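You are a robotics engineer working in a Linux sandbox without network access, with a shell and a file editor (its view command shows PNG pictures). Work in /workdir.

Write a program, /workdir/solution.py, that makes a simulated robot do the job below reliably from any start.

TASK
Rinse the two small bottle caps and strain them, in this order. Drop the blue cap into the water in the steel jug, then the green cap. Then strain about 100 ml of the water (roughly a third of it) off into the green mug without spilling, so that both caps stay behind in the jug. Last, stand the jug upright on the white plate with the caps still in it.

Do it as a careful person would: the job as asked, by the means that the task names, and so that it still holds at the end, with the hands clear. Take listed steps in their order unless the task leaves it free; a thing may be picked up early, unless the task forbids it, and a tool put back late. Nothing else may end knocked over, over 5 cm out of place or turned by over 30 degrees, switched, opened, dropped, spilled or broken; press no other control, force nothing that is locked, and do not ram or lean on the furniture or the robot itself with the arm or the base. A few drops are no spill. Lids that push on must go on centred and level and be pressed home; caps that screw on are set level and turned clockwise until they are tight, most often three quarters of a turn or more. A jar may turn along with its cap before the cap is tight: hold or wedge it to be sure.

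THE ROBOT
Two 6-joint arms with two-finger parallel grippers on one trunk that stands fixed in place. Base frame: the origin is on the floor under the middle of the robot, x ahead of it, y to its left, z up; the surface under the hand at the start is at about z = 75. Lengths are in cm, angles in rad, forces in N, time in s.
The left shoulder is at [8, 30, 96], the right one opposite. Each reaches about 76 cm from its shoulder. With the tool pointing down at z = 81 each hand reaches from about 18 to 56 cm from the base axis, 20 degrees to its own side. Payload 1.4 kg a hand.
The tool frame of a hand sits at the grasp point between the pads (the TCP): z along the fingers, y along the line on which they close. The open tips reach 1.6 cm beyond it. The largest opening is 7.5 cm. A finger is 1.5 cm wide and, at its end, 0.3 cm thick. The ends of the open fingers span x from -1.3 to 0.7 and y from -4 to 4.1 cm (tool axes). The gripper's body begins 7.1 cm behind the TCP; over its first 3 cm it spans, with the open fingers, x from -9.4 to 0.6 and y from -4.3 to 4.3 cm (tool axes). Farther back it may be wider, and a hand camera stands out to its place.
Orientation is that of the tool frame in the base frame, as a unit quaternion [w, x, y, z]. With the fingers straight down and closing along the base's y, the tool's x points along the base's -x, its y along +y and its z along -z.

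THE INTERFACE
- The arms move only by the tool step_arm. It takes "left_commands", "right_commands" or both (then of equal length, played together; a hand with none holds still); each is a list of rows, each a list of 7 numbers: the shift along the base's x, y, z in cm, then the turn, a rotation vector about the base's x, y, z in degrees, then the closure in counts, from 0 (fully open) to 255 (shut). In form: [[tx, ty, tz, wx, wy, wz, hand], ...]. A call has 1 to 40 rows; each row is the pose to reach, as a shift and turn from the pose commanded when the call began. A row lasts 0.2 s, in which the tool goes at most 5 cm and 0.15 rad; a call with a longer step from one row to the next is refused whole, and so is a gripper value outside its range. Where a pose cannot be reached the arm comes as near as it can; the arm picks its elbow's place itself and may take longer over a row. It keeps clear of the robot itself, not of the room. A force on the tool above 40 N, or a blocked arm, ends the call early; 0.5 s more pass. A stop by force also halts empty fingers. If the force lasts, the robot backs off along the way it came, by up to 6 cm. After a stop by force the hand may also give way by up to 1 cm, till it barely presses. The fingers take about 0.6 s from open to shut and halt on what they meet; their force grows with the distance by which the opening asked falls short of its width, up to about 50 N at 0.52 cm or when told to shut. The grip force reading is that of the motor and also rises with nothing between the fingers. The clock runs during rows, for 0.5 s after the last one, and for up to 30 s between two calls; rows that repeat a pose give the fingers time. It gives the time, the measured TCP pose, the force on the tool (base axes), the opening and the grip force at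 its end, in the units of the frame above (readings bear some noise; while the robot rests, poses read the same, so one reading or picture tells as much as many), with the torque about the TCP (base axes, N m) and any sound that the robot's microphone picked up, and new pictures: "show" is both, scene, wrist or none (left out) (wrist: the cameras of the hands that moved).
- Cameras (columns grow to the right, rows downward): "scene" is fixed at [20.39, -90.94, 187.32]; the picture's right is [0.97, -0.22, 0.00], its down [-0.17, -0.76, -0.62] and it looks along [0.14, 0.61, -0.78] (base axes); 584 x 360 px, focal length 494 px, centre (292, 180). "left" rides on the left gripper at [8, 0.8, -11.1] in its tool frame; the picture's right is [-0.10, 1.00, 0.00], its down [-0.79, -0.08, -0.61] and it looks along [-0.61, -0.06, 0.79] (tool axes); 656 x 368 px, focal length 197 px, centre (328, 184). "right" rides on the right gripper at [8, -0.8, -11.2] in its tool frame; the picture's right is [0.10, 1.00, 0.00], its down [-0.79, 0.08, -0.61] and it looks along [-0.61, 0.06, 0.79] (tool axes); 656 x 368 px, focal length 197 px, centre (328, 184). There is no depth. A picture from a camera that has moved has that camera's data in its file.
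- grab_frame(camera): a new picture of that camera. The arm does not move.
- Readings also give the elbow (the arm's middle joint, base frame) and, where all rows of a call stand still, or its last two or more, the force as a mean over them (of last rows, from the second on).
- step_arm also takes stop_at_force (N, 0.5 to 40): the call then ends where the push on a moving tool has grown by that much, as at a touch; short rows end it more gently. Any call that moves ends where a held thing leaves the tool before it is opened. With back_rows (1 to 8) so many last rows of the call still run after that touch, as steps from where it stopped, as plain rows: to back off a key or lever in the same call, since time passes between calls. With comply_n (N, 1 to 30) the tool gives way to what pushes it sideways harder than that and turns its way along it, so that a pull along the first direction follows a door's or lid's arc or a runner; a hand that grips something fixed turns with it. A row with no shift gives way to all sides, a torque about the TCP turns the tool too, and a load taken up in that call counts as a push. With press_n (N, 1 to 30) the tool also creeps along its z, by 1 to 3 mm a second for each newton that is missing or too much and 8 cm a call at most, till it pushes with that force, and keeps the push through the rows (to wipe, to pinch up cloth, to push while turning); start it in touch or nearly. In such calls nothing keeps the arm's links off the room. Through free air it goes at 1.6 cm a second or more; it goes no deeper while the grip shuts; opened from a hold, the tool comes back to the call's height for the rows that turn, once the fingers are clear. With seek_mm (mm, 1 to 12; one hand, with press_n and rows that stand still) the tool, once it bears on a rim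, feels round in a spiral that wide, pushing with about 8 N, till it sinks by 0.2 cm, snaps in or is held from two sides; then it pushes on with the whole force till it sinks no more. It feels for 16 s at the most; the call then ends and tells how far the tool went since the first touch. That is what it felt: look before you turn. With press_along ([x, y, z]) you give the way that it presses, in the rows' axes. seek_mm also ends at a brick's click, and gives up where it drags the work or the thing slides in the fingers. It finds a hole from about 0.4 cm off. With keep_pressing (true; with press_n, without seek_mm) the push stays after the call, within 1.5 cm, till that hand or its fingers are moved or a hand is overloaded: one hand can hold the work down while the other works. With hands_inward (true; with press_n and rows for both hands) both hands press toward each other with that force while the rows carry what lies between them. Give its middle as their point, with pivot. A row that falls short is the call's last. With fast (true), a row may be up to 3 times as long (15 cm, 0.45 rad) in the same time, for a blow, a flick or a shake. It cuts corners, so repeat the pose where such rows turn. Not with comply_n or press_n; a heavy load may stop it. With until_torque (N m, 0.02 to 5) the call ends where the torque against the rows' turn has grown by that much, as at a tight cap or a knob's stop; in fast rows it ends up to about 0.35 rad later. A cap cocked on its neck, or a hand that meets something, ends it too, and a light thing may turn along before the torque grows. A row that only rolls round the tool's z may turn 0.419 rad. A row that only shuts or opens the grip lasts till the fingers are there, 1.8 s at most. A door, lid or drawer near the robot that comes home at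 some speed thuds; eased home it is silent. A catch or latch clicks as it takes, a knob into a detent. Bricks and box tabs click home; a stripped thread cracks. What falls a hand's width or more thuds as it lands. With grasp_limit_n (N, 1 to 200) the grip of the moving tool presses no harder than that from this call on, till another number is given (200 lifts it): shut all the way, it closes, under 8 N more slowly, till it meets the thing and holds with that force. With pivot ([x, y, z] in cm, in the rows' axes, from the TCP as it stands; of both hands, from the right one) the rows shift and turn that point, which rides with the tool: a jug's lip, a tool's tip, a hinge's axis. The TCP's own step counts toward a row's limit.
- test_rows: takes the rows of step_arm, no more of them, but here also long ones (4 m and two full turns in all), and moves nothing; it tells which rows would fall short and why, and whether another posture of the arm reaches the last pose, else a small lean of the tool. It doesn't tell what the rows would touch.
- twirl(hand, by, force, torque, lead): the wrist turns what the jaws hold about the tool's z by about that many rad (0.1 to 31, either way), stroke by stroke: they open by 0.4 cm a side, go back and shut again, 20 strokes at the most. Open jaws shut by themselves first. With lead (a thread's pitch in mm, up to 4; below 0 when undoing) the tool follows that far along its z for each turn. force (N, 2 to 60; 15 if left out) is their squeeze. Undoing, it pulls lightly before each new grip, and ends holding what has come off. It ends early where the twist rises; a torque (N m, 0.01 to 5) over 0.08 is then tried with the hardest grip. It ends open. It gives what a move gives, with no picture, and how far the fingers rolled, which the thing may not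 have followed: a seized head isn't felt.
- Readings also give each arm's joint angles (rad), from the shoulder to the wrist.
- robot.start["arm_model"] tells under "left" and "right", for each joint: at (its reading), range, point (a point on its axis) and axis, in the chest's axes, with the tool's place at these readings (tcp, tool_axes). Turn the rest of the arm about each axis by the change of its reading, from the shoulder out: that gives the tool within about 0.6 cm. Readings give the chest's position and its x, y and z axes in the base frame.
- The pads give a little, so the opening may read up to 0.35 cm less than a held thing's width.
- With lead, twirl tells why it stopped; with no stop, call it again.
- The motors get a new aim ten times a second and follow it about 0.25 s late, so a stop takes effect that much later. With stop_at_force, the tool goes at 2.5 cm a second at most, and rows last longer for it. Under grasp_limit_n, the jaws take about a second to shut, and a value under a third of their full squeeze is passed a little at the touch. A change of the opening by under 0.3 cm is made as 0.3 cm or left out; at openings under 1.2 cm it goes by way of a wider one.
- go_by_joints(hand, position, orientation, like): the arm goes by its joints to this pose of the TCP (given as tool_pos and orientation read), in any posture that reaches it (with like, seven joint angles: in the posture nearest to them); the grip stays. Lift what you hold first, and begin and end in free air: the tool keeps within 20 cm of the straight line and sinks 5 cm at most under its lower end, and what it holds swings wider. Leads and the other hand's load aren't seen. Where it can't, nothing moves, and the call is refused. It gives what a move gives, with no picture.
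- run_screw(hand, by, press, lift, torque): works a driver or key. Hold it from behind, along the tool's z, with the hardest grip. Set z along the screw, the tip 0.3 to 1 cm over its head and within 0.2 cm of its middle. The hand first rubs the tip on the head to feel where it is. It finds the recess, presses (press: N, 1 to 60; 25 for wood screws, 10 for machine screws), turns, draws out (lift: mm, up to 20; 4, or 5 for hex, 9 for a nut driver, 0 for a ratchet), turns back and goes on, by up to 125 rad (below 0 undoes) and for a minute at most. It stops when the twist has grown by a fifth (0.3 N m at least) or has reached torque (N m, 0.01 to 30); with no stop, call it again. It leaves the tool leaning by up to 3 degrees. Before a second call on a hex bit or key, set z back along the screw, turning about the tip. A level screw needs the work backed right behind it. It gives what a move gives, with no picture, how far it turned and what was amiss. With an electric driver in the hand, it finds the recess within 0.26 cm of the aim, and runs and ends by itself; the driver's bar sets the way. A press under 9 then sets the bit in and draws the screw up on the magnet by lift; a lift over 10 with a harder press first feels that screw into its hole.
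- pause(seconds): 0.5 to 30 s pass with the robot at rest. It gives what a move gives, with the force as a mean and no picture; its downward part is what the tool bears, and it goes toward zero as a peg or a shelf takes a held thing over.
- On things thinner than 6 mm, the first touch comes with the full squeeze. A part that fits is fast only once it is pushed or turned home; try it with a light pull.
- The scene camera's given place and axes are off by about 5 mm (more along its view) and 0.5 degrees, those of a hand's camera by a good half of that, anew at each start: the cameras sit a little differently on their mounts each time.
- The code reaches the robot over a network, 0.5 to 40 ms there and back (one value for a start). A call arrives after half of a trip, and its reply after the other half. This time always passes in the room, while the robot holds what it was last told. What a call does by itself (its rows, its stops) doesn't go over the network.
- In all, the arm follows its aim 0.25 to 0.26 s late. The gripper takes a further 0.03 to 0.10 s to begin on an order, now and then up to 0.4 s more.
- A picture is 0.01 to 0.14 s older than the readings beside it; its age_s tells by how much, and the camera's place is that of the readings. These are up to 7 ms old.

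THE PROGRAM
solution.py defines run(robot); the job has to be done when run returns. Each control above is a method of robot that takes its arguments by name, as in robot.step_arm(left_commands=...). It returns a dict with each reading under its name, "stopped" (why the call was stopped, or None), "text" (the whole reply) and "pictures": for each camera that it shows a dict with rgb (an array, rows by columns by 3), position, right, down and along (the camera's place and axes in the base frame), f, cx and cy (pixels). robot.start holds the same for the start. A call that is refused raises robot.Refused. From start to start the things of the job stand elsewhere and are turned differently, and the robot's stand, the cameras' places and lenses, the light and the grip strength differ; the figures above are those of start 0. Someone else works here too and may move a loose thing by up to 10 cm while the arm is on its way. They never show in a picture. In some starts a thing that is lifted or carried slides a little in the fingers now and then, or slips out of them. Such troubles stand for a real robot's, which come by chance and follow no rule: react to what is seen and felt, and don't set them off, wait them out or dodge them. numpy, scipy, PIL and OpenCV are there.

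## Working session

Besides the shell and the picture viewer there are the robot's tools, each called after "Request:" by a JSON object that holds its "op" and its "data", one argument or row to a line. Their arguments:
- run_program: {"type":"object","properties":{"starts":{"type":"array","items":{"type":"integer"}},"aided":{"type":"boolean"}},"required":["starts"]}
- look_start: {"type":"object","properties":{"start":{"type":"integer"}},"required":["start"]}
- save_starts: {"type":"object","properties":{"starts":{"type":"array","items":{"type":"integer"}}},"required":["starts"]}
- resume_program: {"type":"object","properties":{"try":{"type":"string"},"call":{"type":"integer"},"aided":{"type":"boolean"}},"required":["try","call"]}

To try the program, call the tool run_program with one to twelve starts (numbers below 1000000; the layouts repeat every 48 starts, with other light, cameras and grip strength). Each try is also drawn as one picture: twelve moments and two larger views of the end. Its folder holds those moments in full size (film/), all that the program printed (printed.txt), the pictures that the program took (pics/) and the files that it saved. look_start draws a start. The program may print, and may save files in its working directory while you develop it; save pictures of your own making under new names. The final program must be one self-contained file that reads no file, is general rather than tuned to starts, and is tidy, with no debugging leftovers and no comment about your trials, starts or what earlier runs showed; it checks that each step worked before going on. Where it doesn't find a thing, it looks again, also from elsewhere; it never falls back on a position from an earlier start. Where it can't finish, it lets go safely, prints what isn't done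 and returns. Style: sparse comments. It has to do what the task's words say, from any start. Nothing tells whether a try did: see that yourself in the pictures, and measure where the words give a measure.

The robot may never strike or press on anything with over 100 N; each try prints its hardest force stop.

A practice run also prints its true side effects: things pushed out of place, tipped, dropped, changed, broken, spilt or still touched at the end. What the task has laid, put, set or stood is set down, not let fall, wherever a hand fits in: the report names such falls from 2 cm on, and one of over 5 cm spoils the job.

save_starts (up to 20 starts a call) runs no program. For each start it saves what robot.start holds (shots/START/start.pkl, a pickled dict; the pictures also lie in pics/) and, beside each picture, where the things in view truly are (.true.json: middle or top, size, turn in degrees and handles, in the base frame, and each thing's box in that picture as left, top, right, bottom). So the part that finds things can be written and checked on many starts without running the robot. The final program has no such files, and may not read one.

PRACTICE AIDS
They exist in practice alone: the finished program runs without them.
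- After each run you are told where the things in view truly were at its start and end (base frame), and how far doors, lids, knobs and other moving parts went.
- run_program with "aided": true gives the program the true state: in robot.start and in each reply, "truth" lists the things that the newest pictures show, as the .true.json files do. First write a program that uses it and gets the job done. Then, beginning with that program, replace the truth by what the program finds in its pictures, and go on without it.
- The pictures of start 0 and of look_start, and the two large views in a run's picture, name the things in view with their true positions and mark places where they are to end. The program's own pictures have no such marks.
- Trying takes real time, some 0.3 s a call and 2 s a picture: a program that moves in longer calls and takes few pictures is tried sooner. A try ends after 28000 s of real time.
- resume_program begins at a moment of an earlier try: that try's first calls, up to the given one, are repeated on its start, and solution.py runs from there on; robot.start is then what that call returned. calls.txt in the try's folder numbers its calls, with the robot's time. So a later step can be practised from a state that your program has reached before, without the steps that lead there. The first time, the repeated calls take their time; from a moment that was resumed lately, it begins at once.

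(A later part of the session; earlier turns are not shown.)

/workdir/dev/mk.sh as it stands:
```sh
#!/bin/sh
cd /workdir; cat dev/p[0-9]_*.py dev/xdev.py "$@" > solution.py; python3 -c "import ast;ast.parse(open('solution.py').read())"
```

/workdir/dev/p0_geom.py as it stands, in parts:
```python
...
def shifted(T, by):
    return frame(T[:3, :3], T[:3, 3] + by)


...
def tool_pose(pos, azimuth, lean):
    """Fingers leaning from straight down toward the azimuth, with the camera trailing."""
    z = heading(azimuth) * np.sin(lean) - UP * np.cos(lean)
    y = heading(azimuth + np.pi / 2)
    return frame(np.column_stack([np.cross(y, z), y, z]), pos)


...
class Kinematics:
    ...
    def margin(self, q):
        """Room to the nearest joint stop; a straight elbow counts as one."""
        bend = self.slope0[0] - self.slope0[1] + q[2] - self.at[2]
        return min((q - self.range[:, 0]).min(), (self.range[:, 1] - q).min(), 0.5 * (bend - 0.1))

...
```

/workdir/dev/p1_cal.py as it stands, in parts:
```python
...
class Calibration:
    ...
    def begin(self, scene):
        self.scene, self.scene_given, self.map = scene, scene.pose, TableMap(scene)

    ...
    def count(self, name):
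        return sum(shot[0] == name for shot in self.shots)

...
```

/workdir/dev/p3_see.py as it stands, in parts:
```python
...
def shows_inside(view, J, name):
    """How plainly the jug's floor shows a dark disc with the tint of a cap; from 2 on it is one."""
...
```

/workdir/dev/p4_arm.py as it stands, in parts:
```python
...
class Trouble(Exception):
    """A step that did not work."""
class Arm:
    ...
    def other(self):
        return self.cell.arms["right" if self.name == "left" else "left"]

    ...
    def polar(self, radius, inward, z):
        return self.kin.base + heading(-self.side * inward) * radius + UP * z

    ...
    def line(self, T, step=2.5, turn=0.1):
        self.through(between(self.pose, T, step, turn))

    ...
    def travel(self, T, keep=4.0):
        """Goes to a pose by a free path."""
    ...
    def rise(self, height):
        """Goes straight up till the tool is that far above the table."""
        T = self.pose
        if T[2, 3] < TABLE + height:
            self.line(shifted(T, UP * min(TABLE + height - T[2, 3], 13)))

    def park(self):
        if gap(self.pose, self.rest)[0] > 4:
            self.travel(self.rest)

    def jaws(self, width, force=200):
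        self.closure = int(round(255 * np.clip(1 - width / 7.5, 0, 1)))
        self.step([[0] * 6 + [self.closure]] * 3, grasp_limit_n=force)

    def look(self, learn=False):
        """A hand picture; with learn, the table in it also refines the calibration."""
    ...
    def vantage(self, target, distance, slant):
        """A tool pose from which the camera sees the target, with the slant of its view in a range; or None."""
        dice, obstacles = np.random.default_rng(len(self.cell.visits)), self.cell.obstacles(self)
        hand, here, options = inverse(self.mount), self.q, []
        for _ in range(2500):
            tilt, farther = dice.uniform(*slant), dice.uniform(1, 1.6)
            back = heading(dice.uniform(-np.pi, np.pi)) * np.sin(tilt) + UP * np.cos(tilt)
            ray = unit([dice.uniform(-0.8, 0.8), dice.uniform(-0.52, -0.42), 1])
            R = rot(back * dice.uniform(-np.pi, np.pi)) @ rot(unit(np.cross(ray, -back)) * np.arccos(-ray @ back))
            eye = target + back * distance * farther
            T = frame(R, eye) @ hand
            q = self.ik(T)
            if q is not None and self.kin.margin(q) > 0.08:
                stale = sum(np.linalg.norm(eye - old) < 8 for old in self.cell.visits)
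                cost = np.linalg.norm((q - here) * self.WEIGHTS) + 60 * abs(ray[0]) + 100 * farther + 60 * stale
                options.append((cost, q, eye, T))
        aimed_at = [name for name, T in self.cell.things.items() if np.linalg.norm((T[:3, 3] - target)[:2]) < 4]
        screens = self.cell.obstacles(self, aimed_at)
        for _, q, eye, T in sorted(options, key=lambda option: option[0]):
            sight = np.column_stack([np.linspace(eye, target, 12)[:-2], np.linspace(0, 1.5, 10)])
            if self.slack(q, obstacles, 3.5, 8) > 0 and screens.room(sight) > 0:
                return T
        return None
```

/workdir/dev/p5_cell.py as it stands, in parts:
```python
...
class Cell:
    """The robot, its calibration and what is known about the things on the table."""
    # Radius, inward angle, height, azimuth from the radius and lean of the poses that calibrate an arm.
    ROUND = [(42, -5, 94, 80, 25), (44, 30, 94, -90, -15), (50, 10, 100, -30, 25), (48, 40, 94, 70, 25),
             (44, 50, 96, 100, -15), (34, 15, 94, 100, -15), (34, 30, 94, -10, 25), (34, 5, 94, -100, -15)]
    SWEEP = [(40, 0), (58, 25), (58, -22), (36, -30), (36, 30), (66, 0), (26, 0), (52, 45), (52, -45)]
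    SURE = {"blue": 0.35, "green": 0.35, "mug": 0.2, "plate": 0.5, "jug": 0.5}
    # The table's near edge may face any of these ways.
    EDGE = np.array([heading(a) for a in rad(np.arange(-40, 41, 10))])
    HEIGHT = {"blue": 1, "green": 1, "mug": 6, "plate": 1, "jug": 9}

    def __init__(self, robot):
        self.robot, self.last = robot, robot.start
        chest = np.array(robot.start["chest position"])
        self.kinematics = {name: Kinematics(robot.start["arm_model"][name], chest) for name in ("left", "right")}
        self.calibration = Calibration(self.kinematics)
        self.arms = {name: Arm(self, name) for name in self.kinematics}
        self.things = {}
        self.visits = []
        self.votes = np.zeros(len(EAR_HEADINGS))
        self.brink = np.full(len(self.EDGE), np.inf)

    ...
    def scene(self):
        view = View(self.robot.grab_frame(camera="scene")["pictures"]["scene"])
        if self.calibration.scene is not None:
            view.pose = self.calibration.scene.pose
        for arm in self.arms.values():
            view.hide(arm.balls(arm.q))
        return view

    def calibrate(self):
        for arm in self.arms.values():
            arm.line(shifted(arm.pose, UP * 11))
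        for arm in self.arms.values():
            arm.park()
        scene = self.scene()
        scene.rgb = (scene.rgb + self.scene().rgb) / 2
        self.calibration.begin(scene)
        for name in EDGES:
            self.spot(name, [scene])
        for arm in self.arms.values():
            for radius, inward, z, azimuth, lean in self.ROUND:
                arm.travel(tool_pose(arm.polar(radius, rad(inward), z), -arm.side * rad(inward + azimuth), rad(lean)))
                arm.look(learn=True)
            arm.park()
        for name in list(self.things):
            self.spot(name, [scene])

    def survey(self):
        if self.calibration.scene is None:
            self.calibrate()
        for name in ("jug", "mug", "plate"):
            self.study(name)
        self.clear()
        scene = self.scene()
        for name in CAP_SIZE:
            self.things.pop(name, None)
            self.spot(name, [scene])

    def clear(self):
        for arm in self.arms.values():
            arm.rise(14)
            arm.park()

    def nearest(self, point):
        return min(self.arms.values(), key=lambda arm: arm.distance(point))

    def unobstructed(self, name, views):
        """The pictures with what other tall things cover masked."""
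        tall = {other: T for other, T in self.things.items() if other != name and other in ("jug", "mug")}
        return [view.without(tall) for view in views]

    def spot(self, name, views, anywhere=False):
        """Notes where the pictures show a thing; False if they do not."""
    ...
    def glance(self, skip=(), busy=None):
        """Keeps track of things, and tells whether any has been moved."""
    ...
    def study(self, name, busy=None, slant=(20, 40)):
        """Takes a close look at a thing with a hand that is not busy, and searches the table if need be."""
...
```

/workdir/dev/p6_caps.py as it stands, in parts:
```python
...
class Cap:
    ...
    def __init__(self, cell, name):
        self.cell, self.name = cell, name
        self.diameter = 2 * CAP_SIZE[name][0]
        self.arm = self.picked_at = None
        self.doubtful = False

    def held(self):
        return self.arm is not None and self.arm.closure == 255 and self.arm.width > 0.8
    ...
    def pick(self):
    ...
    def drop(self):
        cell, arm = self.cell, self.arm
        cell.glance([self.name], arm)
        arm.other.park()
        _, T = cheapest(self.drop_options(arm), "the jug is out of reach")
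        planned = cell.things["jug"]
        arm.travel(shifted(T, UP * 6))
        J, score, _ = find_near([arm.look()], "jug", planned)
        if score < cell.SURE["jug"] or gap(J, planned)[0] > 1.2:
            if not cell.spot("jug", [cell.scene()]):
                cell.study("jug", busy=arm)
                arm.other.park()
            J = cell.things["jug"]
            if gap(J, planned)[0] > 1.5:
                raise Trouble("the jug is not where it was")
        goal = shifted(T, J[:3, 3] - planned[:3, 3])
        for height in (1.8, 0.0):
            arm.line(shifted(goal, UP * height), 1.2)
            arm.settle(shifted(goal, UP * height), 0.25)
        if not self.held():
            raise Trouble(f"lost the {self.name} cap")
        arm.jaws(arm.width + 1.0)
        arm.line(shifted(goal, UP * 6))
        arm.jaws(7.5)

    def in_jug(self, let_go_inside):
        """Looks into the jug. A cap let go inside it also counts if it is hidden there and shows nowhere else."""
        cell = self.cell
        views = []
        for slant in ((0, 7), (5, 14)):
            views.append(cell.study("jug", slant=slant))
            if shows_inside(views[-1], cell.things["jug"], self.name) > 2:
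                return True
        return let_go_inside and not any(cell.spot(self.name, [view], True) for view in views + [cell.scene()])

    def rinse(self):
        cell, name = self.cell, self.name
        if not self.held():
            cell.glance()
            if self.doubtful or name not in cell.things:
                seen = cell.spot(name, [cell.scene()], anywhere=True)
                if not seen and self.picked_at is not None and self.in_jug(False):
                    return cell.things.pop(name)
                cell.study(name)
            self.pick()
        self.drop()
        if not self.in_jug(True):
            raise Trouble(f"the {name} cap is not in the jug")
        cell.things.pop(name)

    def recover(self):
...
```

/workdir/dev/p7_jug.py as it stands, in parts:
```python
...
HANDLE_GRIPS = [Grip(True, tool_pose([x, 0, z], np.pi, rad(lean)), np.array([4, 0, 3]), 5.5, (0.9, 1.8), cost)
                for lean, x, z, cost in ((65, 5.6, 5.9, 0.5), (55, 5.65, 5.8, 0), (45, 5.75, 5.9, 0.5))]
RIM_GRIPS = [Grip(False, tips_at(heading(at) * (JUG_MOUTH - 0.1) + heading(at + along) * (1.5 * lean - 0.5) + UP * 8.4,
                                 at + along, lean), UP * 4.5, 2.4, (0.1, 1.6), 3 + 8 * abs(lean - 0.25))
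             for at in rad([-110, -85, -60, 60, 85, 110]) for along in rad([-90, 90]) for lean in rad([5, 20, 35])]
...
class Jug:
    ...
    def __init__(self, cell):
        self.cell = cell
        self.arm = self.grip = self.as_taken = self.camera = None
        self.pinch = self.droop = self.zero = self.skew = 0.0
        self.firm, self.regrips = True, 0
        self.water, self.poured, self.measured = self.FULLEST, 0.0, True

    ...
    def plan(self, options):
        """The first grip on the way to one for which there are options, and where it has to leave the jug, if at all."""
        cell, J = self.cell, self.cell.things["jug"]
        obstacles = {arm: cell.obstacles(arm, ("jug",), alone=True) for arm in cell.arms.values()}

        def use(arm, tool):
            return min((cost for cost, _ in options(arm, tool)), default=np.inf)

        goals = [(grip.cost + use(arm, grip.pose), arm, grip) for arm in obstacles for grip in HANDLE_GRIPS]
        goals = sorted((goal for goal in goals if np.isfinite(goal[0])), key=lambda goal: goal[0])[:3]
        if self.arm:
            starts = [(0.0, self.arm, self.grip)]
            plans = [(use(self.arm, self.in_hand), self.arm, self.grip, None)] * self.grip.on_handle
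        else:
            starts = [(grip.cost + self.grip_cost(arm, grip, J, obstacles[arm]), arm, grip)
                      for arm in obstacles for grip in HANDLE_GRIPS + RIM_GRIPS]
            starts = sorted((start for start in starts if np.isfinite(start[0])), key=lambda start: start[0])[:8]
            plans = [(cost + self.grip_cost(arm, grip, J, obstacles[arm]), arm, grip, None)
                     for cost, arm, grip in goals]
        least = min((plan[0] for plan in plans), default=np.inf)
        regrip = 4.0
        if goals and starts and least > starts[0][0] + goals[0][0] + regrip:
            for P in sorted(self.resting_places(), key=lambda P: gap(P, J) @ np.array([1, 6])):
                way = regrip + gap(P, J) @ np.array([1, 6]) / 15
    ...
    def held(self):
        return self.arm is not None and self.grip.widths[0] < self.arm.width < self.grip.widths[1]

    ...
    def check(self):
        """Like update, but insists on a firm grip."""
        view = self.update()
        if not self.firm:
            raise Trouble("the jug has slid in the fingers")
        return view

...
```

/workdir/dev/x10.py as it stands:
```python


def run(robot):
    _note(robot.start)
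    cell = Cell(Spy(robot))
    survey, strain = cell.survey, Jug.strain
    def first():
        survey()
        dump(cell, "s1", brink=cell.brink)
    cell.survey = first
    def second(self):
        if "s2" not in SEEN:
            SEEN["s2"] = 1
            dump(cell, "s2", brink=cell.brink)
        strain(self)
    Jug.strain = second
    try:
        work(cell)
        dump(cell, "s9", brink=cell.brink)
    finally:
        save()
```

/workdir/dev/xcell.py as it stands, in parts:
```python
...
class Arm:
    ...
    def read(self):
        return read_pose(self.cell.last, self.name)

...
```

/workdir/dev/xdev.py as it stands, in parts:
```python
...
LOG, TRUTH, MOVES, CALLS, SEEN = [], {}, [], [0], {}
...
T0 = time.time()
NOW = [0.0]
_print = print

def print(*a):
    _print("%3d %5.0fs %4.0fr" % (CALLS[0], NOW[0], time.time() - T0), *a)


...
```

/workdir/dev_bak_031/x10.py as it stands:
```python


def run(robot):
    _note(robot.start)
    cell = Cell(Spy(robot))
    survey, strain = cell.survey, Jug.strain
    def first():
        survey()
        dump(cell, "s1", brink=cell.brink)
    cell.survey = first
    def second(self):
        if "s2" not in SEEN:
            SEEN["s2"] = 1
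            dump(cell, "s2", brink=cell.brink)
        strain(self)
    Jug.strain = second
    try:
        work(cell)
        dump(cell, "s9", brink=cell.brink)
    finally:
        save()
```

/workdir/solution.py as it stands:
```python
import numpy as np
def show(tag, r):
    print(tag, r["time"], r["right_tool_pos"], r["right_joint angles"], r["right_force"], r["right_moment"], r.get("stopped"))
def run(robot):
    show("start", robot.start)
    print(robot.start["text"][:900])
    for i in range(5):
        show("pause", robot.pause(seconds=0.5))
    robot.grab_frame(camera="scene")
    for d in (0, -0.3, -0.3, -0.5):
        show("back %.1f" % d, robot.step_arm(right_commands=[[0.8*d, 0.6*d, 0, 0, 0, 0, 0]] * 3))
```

```bash
cd /workdir && python - <<'E'
def edit(p, pairs):
    s=open(p).read()
    for a,b in pairs:
        assert s.count(a)==1,(a,s.count(a))
        s=s.replace(a,b)
    open(p,'w').write(s)
edit('dev/p7_jug.py',[
('(45, 5.75, 5.9, 0.5))]','(45, 5.75, 5.9, 1))]'),
('''        self.firm, self.regrips = True, 0
''','''        self.firm, self.regrips, self.handle_grips = True, 0, HANDLE_GRIPS
'''),
('for arm in obstacles for grip in HANDLE_GRIPS]','for arm in obstacles for grip in self.handle_grips]'),
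('for grip in HANDLE_GRIPS + RIM_GRIPS]','for grip in self.handle_grips + RIM_GRIPS]'),
('''            if not self.firm:
                self.land''','''            if not self.firm:
                self.handle_grips = [g._replace(cost=g.cost + (g is grip)) for g in self.handle_grips]
                self.land'''),
])
edit('dev/p4_arm.py',[
('''            if q is not None and self.kin.margin(q) > 0.08:
                stale = sum(np.linalg.norm(eye - old) < 8 for old in self.cell.visits)
                cost = np.linalg.norm((q - here) * self.WEIGHTS) + 60 * abs(ray[0]) + 100 * farther + 60 * stale
                options.append((cost, q, eye, T))
''','''            margin = 0 if q is None else self.kin.margin(q)
            if margin > 0.12:
                stale = sum(np.linalg.norm(eye - old) < 8 for old in self.cell.visits)
                cost = np.linalg.norm((q - here) * self.WEIGHTS) + 60 * abs(ray[0]) + 100 * farther + 60 * stale
                options.append((cost + 400 * max(0.22 - margin, 0), q, eye, T))
'''),
])
edit('dev/p5_cell.py',[
('(50, 10, 100, -30, 25)','(48, 10, 99, -30, 25)'),
('''        self.things = {}
''','''        self.uncalibrated = [(arm, stop) for arm in self.arms.values() for stop in self.ROUND]
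        self.things = {}
'''),
('''        for arm in self.arms.values():
            arm.line(shifted(arm.pose, UP * 11))
        for arm in self.arms.values():
            arm.park()
        scene = self.scene()
        scene.rgb = (scene.rgb + self.scene().rgb) / 2
        self.calibration.begin(scene)
        for name in EDGES:
            self.spot(name, [scene])
        for arm in self.arms.values():
            for radius, inward, z, azimuth, lean in self.ROUND:
                arm.travel(tool_pose(arm.polar(radius, rad(inward), z), -arm.side * rad(inward + azimuth), rad(lean)))
                arm.look(learn=True)
            arm.park()
        for name in list(self.things):
            self.spot(name, [scene])

    def survey(self):
        if self.calibration.scene is None:
            self.calibrate()
''','''        if self.calibration.scene is None:
            for arm in self.arms.values():
                arm.rise(24.5)
            self.clear()
            scene = self.scene()
            scene.rgb = (scene.rgb + self.scene().rgb) / 2
            self.calibration.begin(scene)
            for name in EDGES:
                self.spot(name, [scene])
        while self.uncalibrated:
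            arm, (radius, inward, z, azimuth, lean) = self.uncalibrated.pop(0)
            arm.other.park()
            arm.travel(tool_pose(arm.polar(radius, rad(inward), z), -arm.side * rad(inward + azimuth), rad(lean)))
            arm.look(learn=True)
        self.clear()
        scene = self.scene()
        for name in list(self.things):
            self.spot(name, [scene])

    def survey(self):
        self.calibrate()
'''),
])
edit('dev/p6_caps.py',[
('''        self.doubtful = False

''','''        self.doubtful = self.dropped = False

'''),
('''        arm.jaws(arm.width + 1.0)
''','''        arm.jaws(arm.width + 1.0)
        self.dropped = True
'''),
('''    def in_jug(self, let_go_inside):
        """Looks into the jug. A cap let go inside it also counts if it is hidden there and shows nowhere else."""
        cell = self.cell
        views = []
        for slant in ((0, 7), (5, 14)):
            views.append(cell.study("jug", slant=slant))
            if shows_inside(views[-1], cell.things["jug"], self.name) > 2:
                return True
        return let_go_inside and not any(cell.spot(self.name, [view], True) for view in views + [cell.scene()])

    def rinse(self):
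        cell, name = self.cell, self.name
        if not self.held():
            cell.glance()
            if self.doubtful or name not in cell.things:
                seen = cell.spot(name, [cell.scene()], anywhere=True)
                if not seen and self.picked_at is not None and self.in_jug(False):
                    return cell.things.pop(name)
                cell.study(name)
            self.pick()
        self.drop()
        if not self.in_jug(True):
            raise Trouble(f"the {name} cap is not in the jug")
        cell.things.pop(name)
''','''    def look_inside(self):
        """How plainly the cap shows in the jug, and the pictures taken for it."""
        cell, plainness, views = self.cell, 0, []
        for slant in ((0, 7), (5, 14)):
            if plainness < 2:
                views.append(cell.study("jug", slant=slant))
                plainness = max(plainness, shows_inside(views[-1], cell.things["jug"], self.name))
        return plainness, views

    def in_jug(self):
        """A cap that was let go inside the jug also counts if it is hidden there and shows nowhere else."""
        plainness, views = self.look_inside()
        return plainness > 2 or not any(self.cell.spot(self.name, [view], True) for view in views + [self.cell.scene()])

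    def search(self):
        """Finds a cap that is not where it was. Gives False if it has slipped into the jug."""
        cell = self.cell
        seen = cell.spot(self.name, [cell.scene()], anywhere=True)
        plainness = 0 if seen or self.picked_at is None else self.look_inside()[0]
        try:
            return plainness < 2 and bool(cell.study(self.name))
        except Trouble:
            if plainness < 1:
                raise
            return False

    def rinse(self):
        cell, name = self.cell, self.name
        if not self.dropped and not self.held():
            cell.glance()
            if (self.doubtful or name not in cell.things) and not self.search():
                return cell.things.pop(name)
            self.pick()
        if not self.dropped:
            self.drop()
        self.dropped = self.in_jug()
        if not self.dropped:
            raise Trouble(f"the {name} cap is not in the jug")
        cell.things.pop(name)
'''),
])
E
cat dev/p1_cal.py
```

```text
# ---------------------------------------------------------------- cameras and self-calibration

class View:
    """A picture with the pose of its camera."""

    def __init__(self, picture):
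        axes = np.array([picture["right"], picture["down"], picture["along"]]).T
        self.pose = frame(Rotation.from_matrix(axes).as_matrix(), picture["position"])
        self.rgb = np.asarray(picture["rgb"], np.float32)
        self.f, self.centre = picture["f"], np.array([picture["cx"], picture["cy"]]) - 0.5
        self.free = np.ones(self.rgb.shape[:2], np.uint8)
        self.cache = {}

    @property
    def eye(self):
        return self.pose[:3, 3]

    def pixels(self, points):
        q = (np.asarray(points) - self.eye) @ self.pose[:3, :3]
        return np.where(q[..., 2:] > 0.5, q[..., :2] / np.maximum(q[..., 2:], 0.5) * self.f + self.centre, -1e4)

    def rays(self, pixels):
        """Directions in the camera's own axes."""
        u = (np.asarray(pixels) - self.centre) / self.f
        return np.concatenate([u, np.ones(u.shape[:-1] + (1,))], axis=-1)

    def on_plane(self, pixels, z):
        return hit_plane(self.pose, self.rays(pixels), z)

    def sample(self, image, points):
        """The image's values at a 2-d array of world points; 0 outside the picture."""
        u = self.pixels(points).astype(np.float32)
        return cv2.remap(image, u[..., 0], u[..., 1], cv2.INTER_LINEAR)

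    def feature(self, name):
        """Brightness or a hue against the table's colour; NaN where the picture is masked."""
        if not self.cache:
            table = np.dstack([*np.mgrid[28:80:1.0, -45:45:1.0], np.full((52, 90), TABLE)])
            colours = self.sample(self.rgb, table)[self.sample(self.free.astype(np.float32), table) > 0.99]
            if len(colours) < 50:
                colours = self.rgb.reshape(-1, 3)
            white = np.median(colours[colours[:, 2] >= np.median(colours[:, 2])], axis=0)
            r, g, b = cv2.split(np.log(blur(self.rgb, 0.6) / white + 0.05))
            hues = {"blue": (b - np.maximum(r, g)) / 0.5, "green": (g - np.maximum(r, b)) / 0.3,
                    "pink": np.minimum(r - g, r + 2 * b - 3 * g) / 0.3}
            self.cache = {k: np.clip(1.3 * a - 0.3, 0, 1) for k, a in hues.items()}
            self.cache["light"] = (r + g + b) / 3
            for a in self.cache.values():
                a[self.free == 0] = a[:2] = a[-2:] = a[:, :2] = a[:, -2:] = np.nan
        return self.cache[name]

    def probe(self, name, points):
        u = self.pixels(points).astype(np.float32)
        return cv2.remap(self.feature(name), u[..., 0], u[..., 1], cv2.INTER_LINEAR, borderMode=cv2.BORDER_REPLICATE)

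    def outline(self, points, grow=0):
        """Mask of the convex hull of world points."""
        mask = np.zeros(self.rgb.shape[:2], np.uint8)
        u = self.pixels(points)
        u = u[u[:, 0] > -1e4]
        if len(u) > 2:
            hull = cv2.convexHull(np.round(np.clip(u, -5000, 5000)).astype(np.int32))
            cv2.fillConvexPoly(mask, hull, 1)
            if grow:
                cv2.polylines(mask, [hull], True, 1, 2 * grow)
        return mask

    def hide(self, balls):
        for centre, radius in zip(balls[:, :3], balls[:, 3] + 0.7):
            ray = centre - self.eye
            if np.linalg.norm(ray) > radius and unit(ray) @ self.pose[:3, 2] > 0.3:
                across = unit(np.cross(ray, self.pose[:3, 1]))
                disc = ring(radius, 0, 12) @ [across, np.cross(unit(ray), across), UP]
                self.free &= 1 - self.outline(centre + disc)

    def without(self, things):
        """A copy in which these things are masked."""
        view = copy.copy(self)
        view.free, view.cache = self.free.copy(), {}
        for name, T in things.items():
            for x, radius, height in COLUMNS[name]:
                column = np.vstack([ring(radius, 0, 16), ring(radius, height, 16)]) + [x, 0, 0]
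                view.free &= 1 - self.outline(apply(T, column), 2)
        return view


def hit_plane(pose, rays, z):
    d = rays @ pose[:3, :3].T
    return pose[:3, 3] + d * ((z - pose[2, 3]) / np.minimum(d[..., 2:], -1e-3))


def nudged(pose, x, pivot):
    return shifted(turned(pose, x[3:], pivot), x[:3])


class TableMap:
    """The grain of the table top as the scene camera sees it. Hand pictures are located on it."""
    STEP, ORIGIN, SIZE = 0.2, np.array([8.0, -75.0]), (460, 750)

    def __init__(self, scene):
        i, j = np.indices(self.SIZE)
        self.points = np.dstack([self.ORIGIN[0] + self.STEP * i, self.ORIGIN[1] + self.STEP * j,
                                 np.full(self.SIZE, TABLE)])
        self.grain, self.known = self.texture(scene, scene.pose, 9.0)

    def texture(self, view, pose, reach):
        """Fine detail of the picture laid out on the table, without dark things and hard edges."""
        height = pose[2, 3] - TABLE
        points = apply(view.pose @ inverse(pose), self.points)
        light = np.log(view.rgb @ np.float32([0.25, 0.3, 0.45]) + 4)
        light = view.sample(blur(light, max(0.3, 0.35 * view.f * self.STEP / height)), points)
        ok = view.sample(view.free.astype(np.float32), points) > 0.99
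        ok &= np.linalg.norm(self.points[..., :2] - pose[:2, 3], axis=2) < reach * height
        if ok.any():
            ok &= light > np.percentile(light[ok], 70) - 0.7
        edge = np.hypot(*np.gradient(blur(light, 1.2))) > 0.035
        w = (cv2.dilate((edge | ~ok).astype(np.uint8), np.ones((5, 5))) == 0).astype(np.float32)

        def mean(a, sigma):
            return blur(a * w, sigma) / (blur(w, sigma) + 1e-4)

        detail = mean(light, 1.2) - mean(light, 5)
        return np.clip(detail / (np.sqrt(mean(detail ** 2, 15)) + 1e-3), -2.5, 2.5) * w, w

    def patches(self, view, pose, reach, half, span, stride):
        """Centres of textured patches and their correlation with the map over all shifts up to span."""
        grain, w = self.texture(view, pose, reach)
        size, pad = 2 * half + 1, half + span
        usable = (cv2.blur(w, (size, size)) > 0.45) & (cv2.blur(self.known, (size, size)) > 0.3)
        centres, scores = [], []
        for i, j in np.argwhere(usable[pad:-pad:stride, pad:-pad:stride]) * stride + pad:
            own = np.s_[i - half:i + half + 1, j - half:j + half + 1]
            around = self.grain[i - pad:i + pad + 1, j - pad:j + pad + 1]
            scores.append(cv2.matchTemplate(around, grain[own], cv2.TM_CCORR) / size ** 2)
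            centres.append(self.points[own][w[own] > 0].mean(axis=0))
        return np.array(centres), np.array(scores)

    def search(self, view, pivot, spread):
        """Coarse camera pose: the one for which most patches agree with the map."""
        pose, span = view.pose, 35
        centres, scores = self.patches(view, pose, 2.0, 20, span, 20)
        if len(centres) < 4:
            return pose
        scores = np.array([np.maximum(blur(s, 1.5), 0) ** 2 for s in scores])

        def merit(X):
            R = Rotation.from_rotvec(X[:, 3:]).as_matrix()
            eye = (pivot + R @ (pose[:3, 3] - pivot) + X[:, :3])[:, None]
            d = (centres - pose[:3, 3]) @ R.transpose(0, 2, 1)
            hits = eye + d * (TABLE - eye[..., 2:]) / np.minimum(d[..., 2:], -1e-3)
            k = np.clip(np.round((hits - centres) / self.STEP) + span, 0, 2 * span).astype(int)
            return scores[np.arange(len(centres)), k[..., 0], k[..., 1]].sum(axis=1)

        dice = np.random.default_rng(0)
        X = dice.normal(size=(20000, 6)) * spread
        for scale in (0.3, 0.2, 0.1, 0.05):
            X = X[np.argsort(-merit(X))[:100]]
            X = np.vstack([X, np.repeat(X, 30, axis=0) + dice.normal(size=(3000, 6)) * spread * scale])
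        return nudged(pose, X[np.argmax(merit(X))], pivot)

    def locate(self, view, pivot, doubt):
        """Corrects view.pose; doubt is its error (cm, rad). Gives matched rays and table points, or None."""
        spread = np.repeat(doubt, 3)
        pose = self.search(view, pivot, spread)
        x = np.r_[apply(pose @ inverse(view.pose), pivot) - pivot, rotvec(pose[:3, :3] @ view.pose[:3, :3].T)]
        for span in (8, 4):
            centres, scores = self.patches(view, pose, 2.5, 15, span, 12)
            found = [(c, peak(s)) for c, s in zip(centres, scores)]
            found = [(c, p) for c, p in found if p is not None and p[2] > 0.15]
            if len(found) < 12:
                return None
            seen, peaks = (np.array(a) for a in zip(*found))
            rays = (seen - pose[:3, 3]) @ pose[:3, :3]
            seen[:, :2] += (peaks[:, :2] - span) * self.STEP

            def misses(x):
                return (hit_plane(nudged(view.pose, x, pivot), rays, TABLE) - seen)[:, :2] * peaks[:, 2:] / 0.04

            for scale in (span / 2, 1.0):
                x = least_squares(lambda x: np.r_[misses(x).ravel(), x / spread], x, loss="cauchy", f_scale=scale,
                                  x_scale=spread).x
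            pose = nudged(view.pose, x, pivot)
        good = np.linalg.norm(misses(x), axis=1) / peaks[:, 2] * 0.04 < 0.2
        if good.sum() < max(12, 0.2 * len(centres)):
            return None
        view.pose = pose
        return rays[good], seen[good]


def peak(score):
    """Sub-pixel row, column and height of an inner maximum."""
    i, j = np.unravel_index(np.argmax(score), score.shape)
    if not (0 < i < score.shape[0] - 1 and 0 < j < score.shape[1] - 1):
        return None
    return (i + vertex(*score[i - 1:i + 2, j]), j + vertex(*score[i, j - 1:j + 2]), score[i, j])


def vertex(a, b, c):
    return (c - a) / (2 * (2 * b - a - c) + 1e-9)


class Calibration:
    """Errors of the arms and of the cameras' mounts, fitted to hand pictures located on the table."""
    FLEX = np.array([0.0, 0.001, 0.001, 0.009, 0.009, 0.0])
    PLAY = np.array([-0.0025, -0.001, 0.0, 0.0, -0.0004, -0.0004])
    SLOP = np.array([0.0, 0.0, 0.0, 0.003, 0.0035, 0.0])
    # Per arm: joint offsets, camera shift and turn, shift and tilt of the arm's foot.
    ARM_SPREAD = [0.02] * 3 + [0.04] * 3 + [0.3] * 3 + [0.004] * 3 + [0.25] * 3 + [0.015] * 2
    # The scene camera's shift and turn, further flex, and the two arms.
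    SPREAD = np.array([0.6] * 3 + [0.009] * 3 + [0.0007, 0.001, 0.004] + 2 * ARM_SPREAD)
    UNMODELLED = np.array([0.08] * 3 + [0.0025] * 3)

    def __init__(self, kinematics):
        self.kinematics = kinematics
        self.x = np.zeros(len(self.SPREAD))
        self.shots = []
        self.scene = self.scene_given = self.map = None

    def begin(self, scene):
        self.scene, self.scene_given, self.map = scene, scene.pose, TableMap(scene)

    def own(self, name, x=None):
        x = self.x if x is None else x
        return x[9:26] if name == "left" else x[26:43]

    def bias(self, name, torques, ways, x=None):
        """True joint angles less those read; ways tells in which sense each joint last turned."""
        x = self.x if x is None else x
        flex = self.FLEX + np.r_[0, x[6:9], x[8], 0]
        return self.own(name, x)[:6] + flex * torques + self.SLOP * np.tanh(torques / 0.1) + self.PLAY * ways

    def mount(self, name, given, x=None):
        m = self.own(name, x)[6:12]
        return given @ frame(rot(m[3:]), m[:3])

    def foot(self, name, x=None):
        return nudged(np.eye(4), np.r_[self.own(name, x)[12:], 0], self.kinematics[name].point[0])

    def count(self, name):
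        return sum(shot[0] == name for shot in self.shots)

    def doubt(self, name):
        n = self.count(name)
        return (1.2, 0.06) if n == 0 else (0.8, 0.03) if n < 5 else (0.4, 0.015)

    def add(self, name, state, given_mount, pose, rays, points):
        keep = np.linspace(0, len(rays) - 1, min(len(rays), 50)).astype(int)
        rays, points = rays[keep], points[keep]
        tcp = (pose @ inverse(given_mount))[:3, 3]
        sway = np.array([(hit_plane(nudged(pose, d, tcp), rays, TABLE) - hit_plane(pose, rays, TABLE))[:, :2].ravel()
                         for d in np.diag(self.UNMODELLED)])
        weight = np.linalg.inv(np.linalg.cholesky(sway.T @ sway + 0.15 ** 2 * np.eye(sway.shape[1])))
        self.shots.append((name, state, given_mount, rays, apply(inverse(self.scene.pose), points), weight))

    def misses(self, x):
        scene = nudged(self.scene_given, x[:6], self.scene_given[:3, 3])
        out = [x / self.SPREAD]
        for name, (q, torques, ways), given, rays, scene_rays, weight in self.shots:
            tool = self.foot(name, x) @ self.kinematics[name].fk(q + self.bias(name, torques, ways, x))
            miss = hit_plane(tool @ self.mount(name, given, x), rays, TABLE) - hit_plane(scene, scene_rays, TABLE)
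            out.append(weight @ miss[:, :2].ravel())
        return np.concatenate(out)

    def fit(self):
        steps = 3 if len(self.shots) < 12 else 2
        self.x = least_squares(self.misses, self.x, x_scale=self.SPREAD, max_nfev=steps + 1, loss="soft_l1",
                               f_scale=2).x
        self.scene.pose = nudged(self.scene_given, self.x[:6], self.scene_given[:3, 3])
        self.map = TableMap(self.scene)
```

```bash
cd /workdir && python - <<'E'
p='dev/xdev.py'; s=open(p).read()
a='''def print(*a):
    _print("%3d %5.0fs %4.0fr" % (CALLS[0], NOW[0], time.time() - T0), *a)
'''
b='''_LOGFILE = open("log.txt", "w")


def print(*a):
    _print("%3d %5.0fs %4.0fr" % (CALLS[0], NOW[0], time.time() - T0), *a, file=_LOGFILE, flush=True)
    if str(a[0]).startswith(("trouble", "MUG", "gave", "done", "   [", "   TRUTH", "emptying")):
        _print(CALLS[0], *a)
'''
assert a in s
open(p,'w').write(s.replace(a,b))
E
dev/mk.sh dev/x10.py; python -c "import ast;ast.parse(open('solution.py').read())"
```

```text
(no output)
```

Request:
{"op": "run_program", "data": {
  "starts": [20,4,5,6,10,14,15,16,18,19,21,22],
  "aided": true
}}

```text
start 20: the program ran to its end; ended at 729 s after 359 calls; force stops 0; side effects: none; picture: runs/033_start20/film.png
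truly, at the start (base frame, cm): lid middle [51.9, 10.0, 75.6], turned -90.0 degrees; steel milk jug middle [62.2, -5.7, 80.5], turned -107.0 degrees; lid middle [45.9, -11.0, 75.5], turned -90.0 degrees; mug middle [69.5, -23.4, 79.7], turned 32.0 degrees; side plate middle [82.8, 26.0, 76.0], turned 156.0 degrees
truly, at the end (base frame, cm): steel milk jug middle [81.4, 25.8, 81.1], turned 177.0 degrees; mug middle [69.5, -23.4, 79.7], turned 32.0 degrees; side plate middle [82.8, 26.0, 76.0], turned 156.0 degrees
163 MUG 22 kept 245 sum 267
227 MUG 92 kept 181 sum 273
271 trouble: the jug slid as it was lifted
299 trouble: the jug slid as it was lifted
359 done

start 4: the program ran to its end; ended at 637 s after 318 calls; force stops 0; side effects: none; picture: runs/033_start4/film.png
truly, at the start (base frame, cm): lid middle [37.0, 2.0, 75.6], turned -90.0 degrees; steel milk jug middle [45.6, -12.2, 80.5], turned -28.0 degrees; lid middle [31.0, -19.0, 75.5], turned -90.0 degrees; mug middle [50.6, -29.5, 79.7], turned 75.0 degrees; side plate middle [67.1, 0.7, 76.0], turned -162.0 degrees
truly, at the end (base frame, cm): steel milk jug middle [65.6, 1.5, 81.1], turned 154.0 degrees; mug middle [50.6, -29.5, 79.7], turned 75.0 degrees; side plate middle [67.1, 0.7, 76.0], turned -162.0 degrees
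180 MUG 38 kept 243 sum 282
236 MUG 110 kept 190 sum 300
257 trouble: the jug slid as it was lifted
276 trouble: the jug has slid in the fingers
318 done

start 5: the program ran to its end; ended at 562 s after 271 calls; force stops 1, the hardest at 44 N; side effects: none; picture: runs/033_start5/film.png
truly, at the start (base frame, cm): lid middle [32.0, 6.1, 75.6], turned -90.0 degrees; steel milk jug middle [38.3, -6.8, 80.5], turned 172.0 degrees; lid middle [26.0, -14.9, 75.5], turned -90.0 degrees; mug middle [44.9, -29.4, 79.7], turned -155.0 degrees; side plate middle [66.3, 6.5, 76.0], turned -57.0 degrees
truly, at the end (base frame, cm): steel milk jug middle [64.9, 5.8, 81.1], turned -150.0 degrees; mug middle [44.9, -29.4, 79.7], turned -155.0 degrees; side plate middle [66.3, 6.5, 76.0], turned -57.0 degrees
173 MUG 38 kept 241 sum 279
188    [ None stopped in row 13 (right hand): the force on the tool passed its limit at 44 N (the readings are from after the stop); the commanded pose is now the measured one ]
188 trouble: the right arm was stopped: stopped in row 13 (right hand): the force on the tool passed its limit at 44 N (the readings are from after the stop); the commanded pose is now the measured one
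247 MUG 113 kept 186 sum 298
271 done

start 6: the program ran to its end; ended at 473 s after 218 calls; force stops 0; side effects: none; picture: runs/033_start6/film.png
truly, at the start (base frame, cm): lid middle [37.0, 19.1, 75.6], turned -90.0 degrees; steel milk jug middle [42.5, 4.1, 80.5], turned -153.0 degrees; lid middle [31.0, -1.9, 75.5], turned -90.0 degrees; mug middle [50.0, -16.6, 79.7], turned -89.0 degrees; side plate middle [58.4, 37.9, 76.0], turned -142.0 degrees
truly, at the end (base frame, cm): steel milk jug middle [56.5, 37.8, 81.1], turned -170.0 degrees; mug middle [50.0, -16.6, 79.7], turned -88.0 degrees; side plate middle [58.4, 37.9, 76.0], turned -142.0 degrees
147 MUG 41 kept 241 sum 282
174 MUG 97 kept 191 sum 288
218 done

start 10: the program ran to its end; ended at 565 s after 272 calls; force stops 0; side effects: none; picture: runs/033_start10/film.png
truly, at the start (base frame, cm): lid middle [32.0, 22.3, 75.6], turned -90.0 degrees; steel milk jug middle [40.5, 9.3, 80.5], turned -93.0 degrees; lid middle [26.0, 1.3, 75.5], turned -90.0 degrees; mug middle [47.4, -9.6, 79.7], turned 30.0 degrees; side plate middle [58.8, 30.9, 76.0], turned -178.0 degrees
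truly, at the end (base frame, cm): steel milk jug middle [57.3, 31.2, 81.1], turned -177.0 degrees; mug middle [47.4, -9.6, 79.7], turned 31.0 degrees; side plate middle [58.8, 30.9, 76.0], turned -178.0 degrees
171 MUG 71 kept 242 sum 313
197 MUG 100 kept 219 sum 319
234 trouble: the jug has slid in the fingers
272 done

start 14: the program ran to its end; ended at 538 s after 253 calls; force stops 0; side effects: none; picture: runs/033_start14/film.png
truly, at the start (base frame, cm): lid middle [37.0, 27.7, 75.6], turned -90.0 degrees; steel milk jug middle [44.2, 11.9, 80.5], turned 32.0 degrees; lid middle [31.0, 6.7, 75.5], turned -90.0 degrees; mug middle [48.4, -16.4, 79.7], turned -139.0 degrees; side plate middle [51.2, 44.5, 76.0], turned 141.0 degrees
truly, at the end (base frame, cm): steel milk jug middle [49.4, 44.1, 81.1], turned -162.0 degrees; mug middle [48.4, -16.4, 79.7], turned -139.0 degrees; side plate middle [51.2, 44.5, 76.0], turned 141.0 degrees
172 MUG 50 kept 241 sum 292
199 MUG 109 kept 198 sum 307
253 done

start 15: the program ran to its end; ended at 709 s after 317 calls; force stops 0; side effects: none; picture: runs/033_start15/film.png
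truly, at the start (base frame, cm): lid middle [32.0, 18.1, 75.6], turned -90.0 degrees; steel milk jug middle [41.2, 3.4, 80.5], turned 155.0 degrees; lid middle [26.0, -2.9, 75.5], turned -90.0 degrees; mug middle [47.3, -17.3, 79.7], turned -83.0 degrees; side plate middle [57.7, 34.5, 76.0], turned -63.0 degrees
truly, at the end (base frame, cm): steel milk jug middle [55.9, 34.8, 81.1], turned -176.0 degrees; mug middle [47.3, -17.3, 79.7], turned -83.0 degrees; side plate middle [57.7, 34.5, 76.0], turned -63.0 degrees
152 MUG 60 kept 242 sum 302
176 MUG 97 kept 209 sum 306
207 trouble: the jug slid as it was lifted
226 trouble: something is in the way of the hand
252 trouble: the jug slid as it was lifted
278 trouble: the jug slid as it was lifted
317 done

start 16: the program ran to its end; ended at 565 s after 263 calls; force stops 0; side effects: none; picture: runs/033_start16/film.png
truly, at the start (base frame, cm): lid middle [44.5, 15.0, 75.6], turned -90.0 degrees; steel milk jug middle [51.7, 2.2, 80.5], turned -23.0 degrees; lid middle [38.5, -6.0, 75.5], turned -90.0 degrees; mug middle [57.0, -12.8, 79.7], turned -7.0 degrees; side plate middle [73.8, 24.5, 76.0], turned -98.0 degrees
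truly, at the end (base frame, cm): steel milk jug middle [72.4, 24.4, 81.1], turned 175.0 degrees; mug middle [57.0, -12.8, 79.7], turned -7.0 degrees; side plate middle [73.8, 24.5, 76.0], turned -98.0 degrees
187 MUG 43 kept 243 sum 286
213 MUG 98 kept 194 sum 292
263 done

start 18: the program ran to its end; ended at 464 s after 227 calls; force stops 0; side effects: none; picture: runs/033_start18/film.png
truly, at the start (base frame, cm): lid middle [37.0, 7.2, 75.6], turned -90.0 degrees; steel milk jug middle [48.0, -4.9, 80.5], turned -81.0 degrees; lid middle [31.0, -13.8, 75.5], turned -90.0 degrees; mug middle [50.7, -20.4, 79.7], turned 134.0 degrees; side plate middle [66.5, 3.1, 76.0], turned 10.0 degrees
truly, at the end (base frame, cm): steel milk jug middle [65.2, 2.4, 81.1], turned -152.0 degrees; mug middle [50.7, -20.4, 79.7], turned 134.0 degrees; side plate middle [66.5, 3.1, 76.0], turned 10.0 degrees
179 MUG 46 kept 247 sum 293
206 MUG 93 kept 203 sum 296
227 done

start 19: the program ran to its end; ended at 596 s after 275 calls; force stops 0; side effects: none; picture: runs/033_start19/film.png
truly, at the start (base frame, cm): lid middle [37.0, 13.4, 75.6], turned -90.0 degrees; steel milk jug middle [48.7, 1.1, 80.5], turned -13.0 degrees; lid middle [31.0, -7.6, 75.5], turned -90.0 degrees; mug middle [53.5, -14.5, 79.7], turned -19.0 degrees; side plate middle [61.4, 30.4, 76.0], turned 87.0 degrees
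truly, at the end (base frame, cm): steel milk jug middle [59.4, 30.2, 81.1], turned 179.0 degrees; mug middle [48.2, -9.0, 79.7], turned -14.0 degrees; side plate middle [61.4, 30.4, 76.0], turned 87.0 degrees
45    TRUTH mug went [53.5, -14.5, 79.7] -> [49.1, -9.9, 79.7]
47    TRUTH mug went [49.1, -9.9, 79.7] -> [48.2, -9.0, 79.7]
177 MUG 40 kept 242 sum 283
203 MUG 97 kept 193 sum 290
240 trouble: the jug has slid in the fingers
275 done

start 21: the program ran to its end; ended at 628 s after 296 calls; force stops 0; side effects: none; picture: runs/033_start21/film.png
truly, at the start (base frame, cm): lid middle [37.0, 15.8, 75.6], turned -90.0 degrees; steel milk jug middle [40.4, -12.4, 80.5], turned 173.0 degrees; lid middle [31.0, -5.2, 75.5], turned -90.0 degrees; mug middle [48.8, -28.0, 79.7], turned -69.0 degrees; side plate middle [55.6, 33.1, 76.0], turned -91.0 degrees
truly, at the end (base frame, cm): steel milk jug middle [53.9, 33.2, 81.1], turned -176.0 degrees; mug middle [48.8, -28.0, 79.7], turned -69.0 degrees; side plate middle [55.6, 33.1, 76.0], turned -91.0 degrees
157 trouble: the jug slid as it was lifted
199 MUG 28 kept 242 sum 269
234 MUG 101 kept 182 sum 283
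246 trouble: the jug has slid in the fingers
296 done

start 22: the program ran to its end; ended at 527 s after 241 calls; force stops 0; side effects: none; picture: runs/033_start22/film.png
truly, at the start (base frame, cm): lid middle [44.8, 15.0, 75.6], turned -90.0 degrees; steel milk jug middle [51.5, 0.5, 80.5], turned -104.0 degrees; lid middle [38.8, -6.0, 75.5], turned -90.0 degrees; mug middle [55.2, -24.3, 79.7], turned 129.0 degrees; side plate middle [77.0, 15.8, 76.0], turned -80.0 degrees
truly, at the end (base frame, cm): steel milk jug middle [75.7, 16.5, 81.1], turned 154.0 degrees; mug middle [55.2, -24.3, 79.7], turned 129.0 degrees; side plate middle [77.0, 15.8, 76.0], turned -80.0 degrees
160 MUG 43 kept 245 sum 287
190 MUG 103 kept 196 sum 299
241 done
```

```bash
cd /workdir; awk '$1>=172 && $1<=200' runs/033_start5/log.txt | cut -c1-190; echo; awk '$1>=176 && $1<=300' runs/033_start15/log.txt | grep -v "study\|hang" | cut -c1-170
```

```text
173   368s 1743r    near [68] mug 0.58 hidden 0.00 [-0.17 -0.14] [ 0.02 -0.19 -0.  ]
173   368s 1743r    steps [68] peak 0.256 at 36 ml, from 1.0
173   368s 1743r MUG 38 kept 241 sum 279
173   368s 1743r >> Jug  put_down
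174   368s 1751r    hang 69 seen 10.9 droop 10.8 tilt 2.7 true 2 [ 0.35 -0.3  -0.23]
177   380s 1818r >> Jug  carry
178   380s 1822r    hang 70 seen 10.9 droop 10.8 tilt 2.7 true 2 [ 0.4  -0.31 -0.18]
179   384s 1836r    lag 10.4
179   384s 1836r    off right [-3.33 -4.49 -5.85] 3.6 deg load 0.48
180   384s 1839r    hang 71 seen 10.9 droop 10.8 tilt 2.6 true 2 [ 0.26 -0.42 -0.21]
181   387s 1859r    lag 9.7
181   387s 1859r    off right [ 0.27 -0.34  0.1 ] 4.9 deg load 0.48
182   387s 1861r    hang 72 seen 10.8 droop 10.8 tilt 4.2 true 4 [ 0.18 -0.39 -0.23]
183   390s 1880r    lag 9.5
184   390s 1882r    hang 73 seen 10.8 droop 10.8 tilt 0.1 true 1 [ 0.1  -0.22 -0.17]
185   392s 1896r    lag 9.4
186   392s 1898r    hang 74 seen 10.8 droop 10.8 tilt 0.4 true 1 [ 0.05 -0.28 -0.27]
186   392s 1898r >> Jug  set_down
188   402s 1959r    [ None stopped in row 13 (right hand): the force on the tool passed its limit at 44 N (the readings are from after the stop); the commanded pose is now the measured one ]
188   402s 1959r trouble: the right arm was stopped: stopped in row 13 (right hand): the force on the tool passed its limit at 44 N (the readings are from after the stop); the commanded pose
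188   402s 1959r >> Jug  put_down
189   402s 1962r    hang 75 seen 10.7 droop 10.8 tilt 6.4 true 7 [ 0.26 -0.38 -0.19]
189   402s 1962r >> Jug  set_down
191   407s 1997r    relax right lead [ 0.49 -0.01  0.51] went [-0.07 -0.08 -0.  ] [0.9, 0.5, 0.6] true [34.2, -21.4, 80.6] yaw -118.0 tilt 1 (call 191)
194   412s 2022r    after set_down true [34.3, -21.2, 80.5] yaw -117.0 tilt 0 (call 194) | believed [ 34.56 -21.67  80.5 ] yaw -117 tilt 0.0 None
196   420s 2052r >> Jug  strain
196   420s 2052r >> Cell  study mug
198   425s 2073r    find [76] mug 0.65 [ 46.86 -28.7 ] [ 0.28 -0.08 -1.01]
198   425s 2073r    ear [ 0.28 -0.08 -0.  ] votes 1.57
199   425s 2081r >> Cell  study jug

176   381s 2034r    near [68] mug 0.39 hidden 0.00 [0.14 0.16] [-0.15  0.28 -2.  ]
176   381s 2034r    steps [68] peak 0.129 at 99 ml, from 1.0
176   381s 2034r MUG 97 kept 209 sum 306
176   381s 2034r about 97 ml are in the mug
176   381s 2034r >> Jug  serve
177   381s 2044r plan plate_options right handle lean 55 at 0 (array([44., -4.]), 160) 1.2s
178   391s 2089r >> Jug  carry
182   394s 2111r >> Jug  set_down
184   400s 2145r    relax right lead [-0.24  0.35 -0.53] went [ 0.03 -0.    0.  ] [-1.2, 2.8, 0.9] true [43.0, -3.2, 80.7] yaw 160.0 tilt 2 (call 184)
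186   405s 2170r    off right [ 0.11 -0.88 -0.31] 1.1 deg load 0.00
187   406s 2174r    after set_down true [42.9, -3.3, 80.5] yaw 161.0 tilt 0 (call 187) | believed [42.26 -3.37 80.5 ] yaw 160 tilt 0.0 None
190   414s 2210r    find [74] jug 0.71 [44.12 -3.59] [-0.53  0.31  1.96]
190   414s 2210r plan plate_options left handle lean 55 at 0 None 0.5s
191   424s 2239r >> Jug  take left
200   442s 2298r    shut left 1.2 57.8
202   445s 2320r    foot 77 nan
203   450s 2363r    off left [ 0.93 -0.75  1.88] 5.1 deg load 0.00
204   452s 2372r    relax left lead [-1.07  0.88 -2.3 ] went [0.09 0.05 0.15] [-0.9, -1.4, 1.2] true [43.6, -4.0, 80.5] yaw 164.0 tilt 0 (call 204)
207   458s 2403r trouble: the jug slid as it was lifted
208   467s 2432r >> Jug  serve
211   474s 2459r    find [79] jug 0.72 [44.96 -4.14] [-0.41  0.37  2.12]
211   474s 2459r plan plate_options left handle lean 55 at 0 None 0.4s
212   482s 2480r >> Jug  take left
221   499s 2540r    off left [ 0.53 -0.43  0.46] 0.8 deg load 0.00
222   500s 2544r    off left [-0.48  0.48 -0.65] 0.8 deg load 0.00
223   501s 2548r    relax left lead [-0.24  0.1  -0.08] went [0.18 0.02 0.12] [1.0, -1.6, 0.7] true [43.6, -4.0, 80.5] yaw 164.0 tilt 0 (call 223)
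225   504s 2561r    off left [ 0.23 -0.47  0.42] 0.7 deg load 0.00
226   506s 2565r trouble: something is in the way of the hand
227   514s 2590r >> Jug  serve
230   521s 2614r    find [83] jug 0.72 [44.95 -4.1 ] [-0.43  0.41  1.96]
230   521s 2615r plan plate_options left handle lean 55 at 0 None 0.5s
231   529s 2635r >> Jug  take left
242   549s 2695r    shut left 1.25 57.7
247   555s 2722r    foot 86 3.6
249   560s 2742r    relax left lead [-0.08  0.05 -0.02] went [-0.01  0.04 -0.02] [-0.5, 0.2, 2.1] true [43.6, -4.4, 80.9] yaw 164.0 tilt 4 (call 249)
251   564s 2756r    off left [ 0.46 -0.34  0.39] 0.7 deg load 0.00
252   566s 2759r trouble: the jug slid as it was lifted
254   576s 2780r >> Jug  serve
257   583s 2798r    find [88] jug 0.75 [44.58 -4.36] [-0.4   0.45  1.75]
257   583s 2798r plan plate_options left handle lean 45 at 0 None 0.5s
258   591s 2816r >> Jug  take left
264   605s 2849r    off left [ 0.09 -0.65  0.22] 0.7 deg load 0.00
268   609s 2864r    shut left 1.22 57.7
269   612s 2882r    off left [ 0.72 -0.81  0.91] 2.7 deg load 0.38
270   614s 2891r    off left [ 0.62 -0.79  0.84] 2.7 deg load 0.38
271   615s 2899r    off left [ 0.34 -0.64  0.61] 1.6 deg load 0.38
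273   616s 2908r    foot 91 nan
274   621s 2930r    off left [ 1.27 -0.77  2.36] 4.5 deg load 0.00
275   625s 2942r    relax left lead [-2.52  3.07 -5.43] went [ 0.16 -0.04  0.31] [-1.1, -0.3, 4.0] true [44.8, -4.9, 80.5] yaw 167.0 tilt 0 (call 275)
278   630s 2955r trouble: the jug slid as it was lifted
279   638s 2972r >> Jug  serve
282   645s 2990r    find [93] jug 0.76 [46.11 -5.02] [-0.5  0.3  1.3]
282   645s 2991r plan plate_options left handle lean 65 at 0 None 0.5s
283   653s 3006r >> Jug  take left
291   670s 3043r    off left [-0.23  0.4  -0.53] 0.9 deg load 0.00
292   671s 3046r    off left [ 0.37 -0.36  0.44] 0.6 deg load 0.00
294   673s 3054r    shut left 1.25 57.9
296   678s 3069r    off left [-0.49  0.13 -0.35] 1.1 deg load 0.38
299   679s 3077r    foot 96 -0.1
299   679s 3077r >> Jug  carry
```

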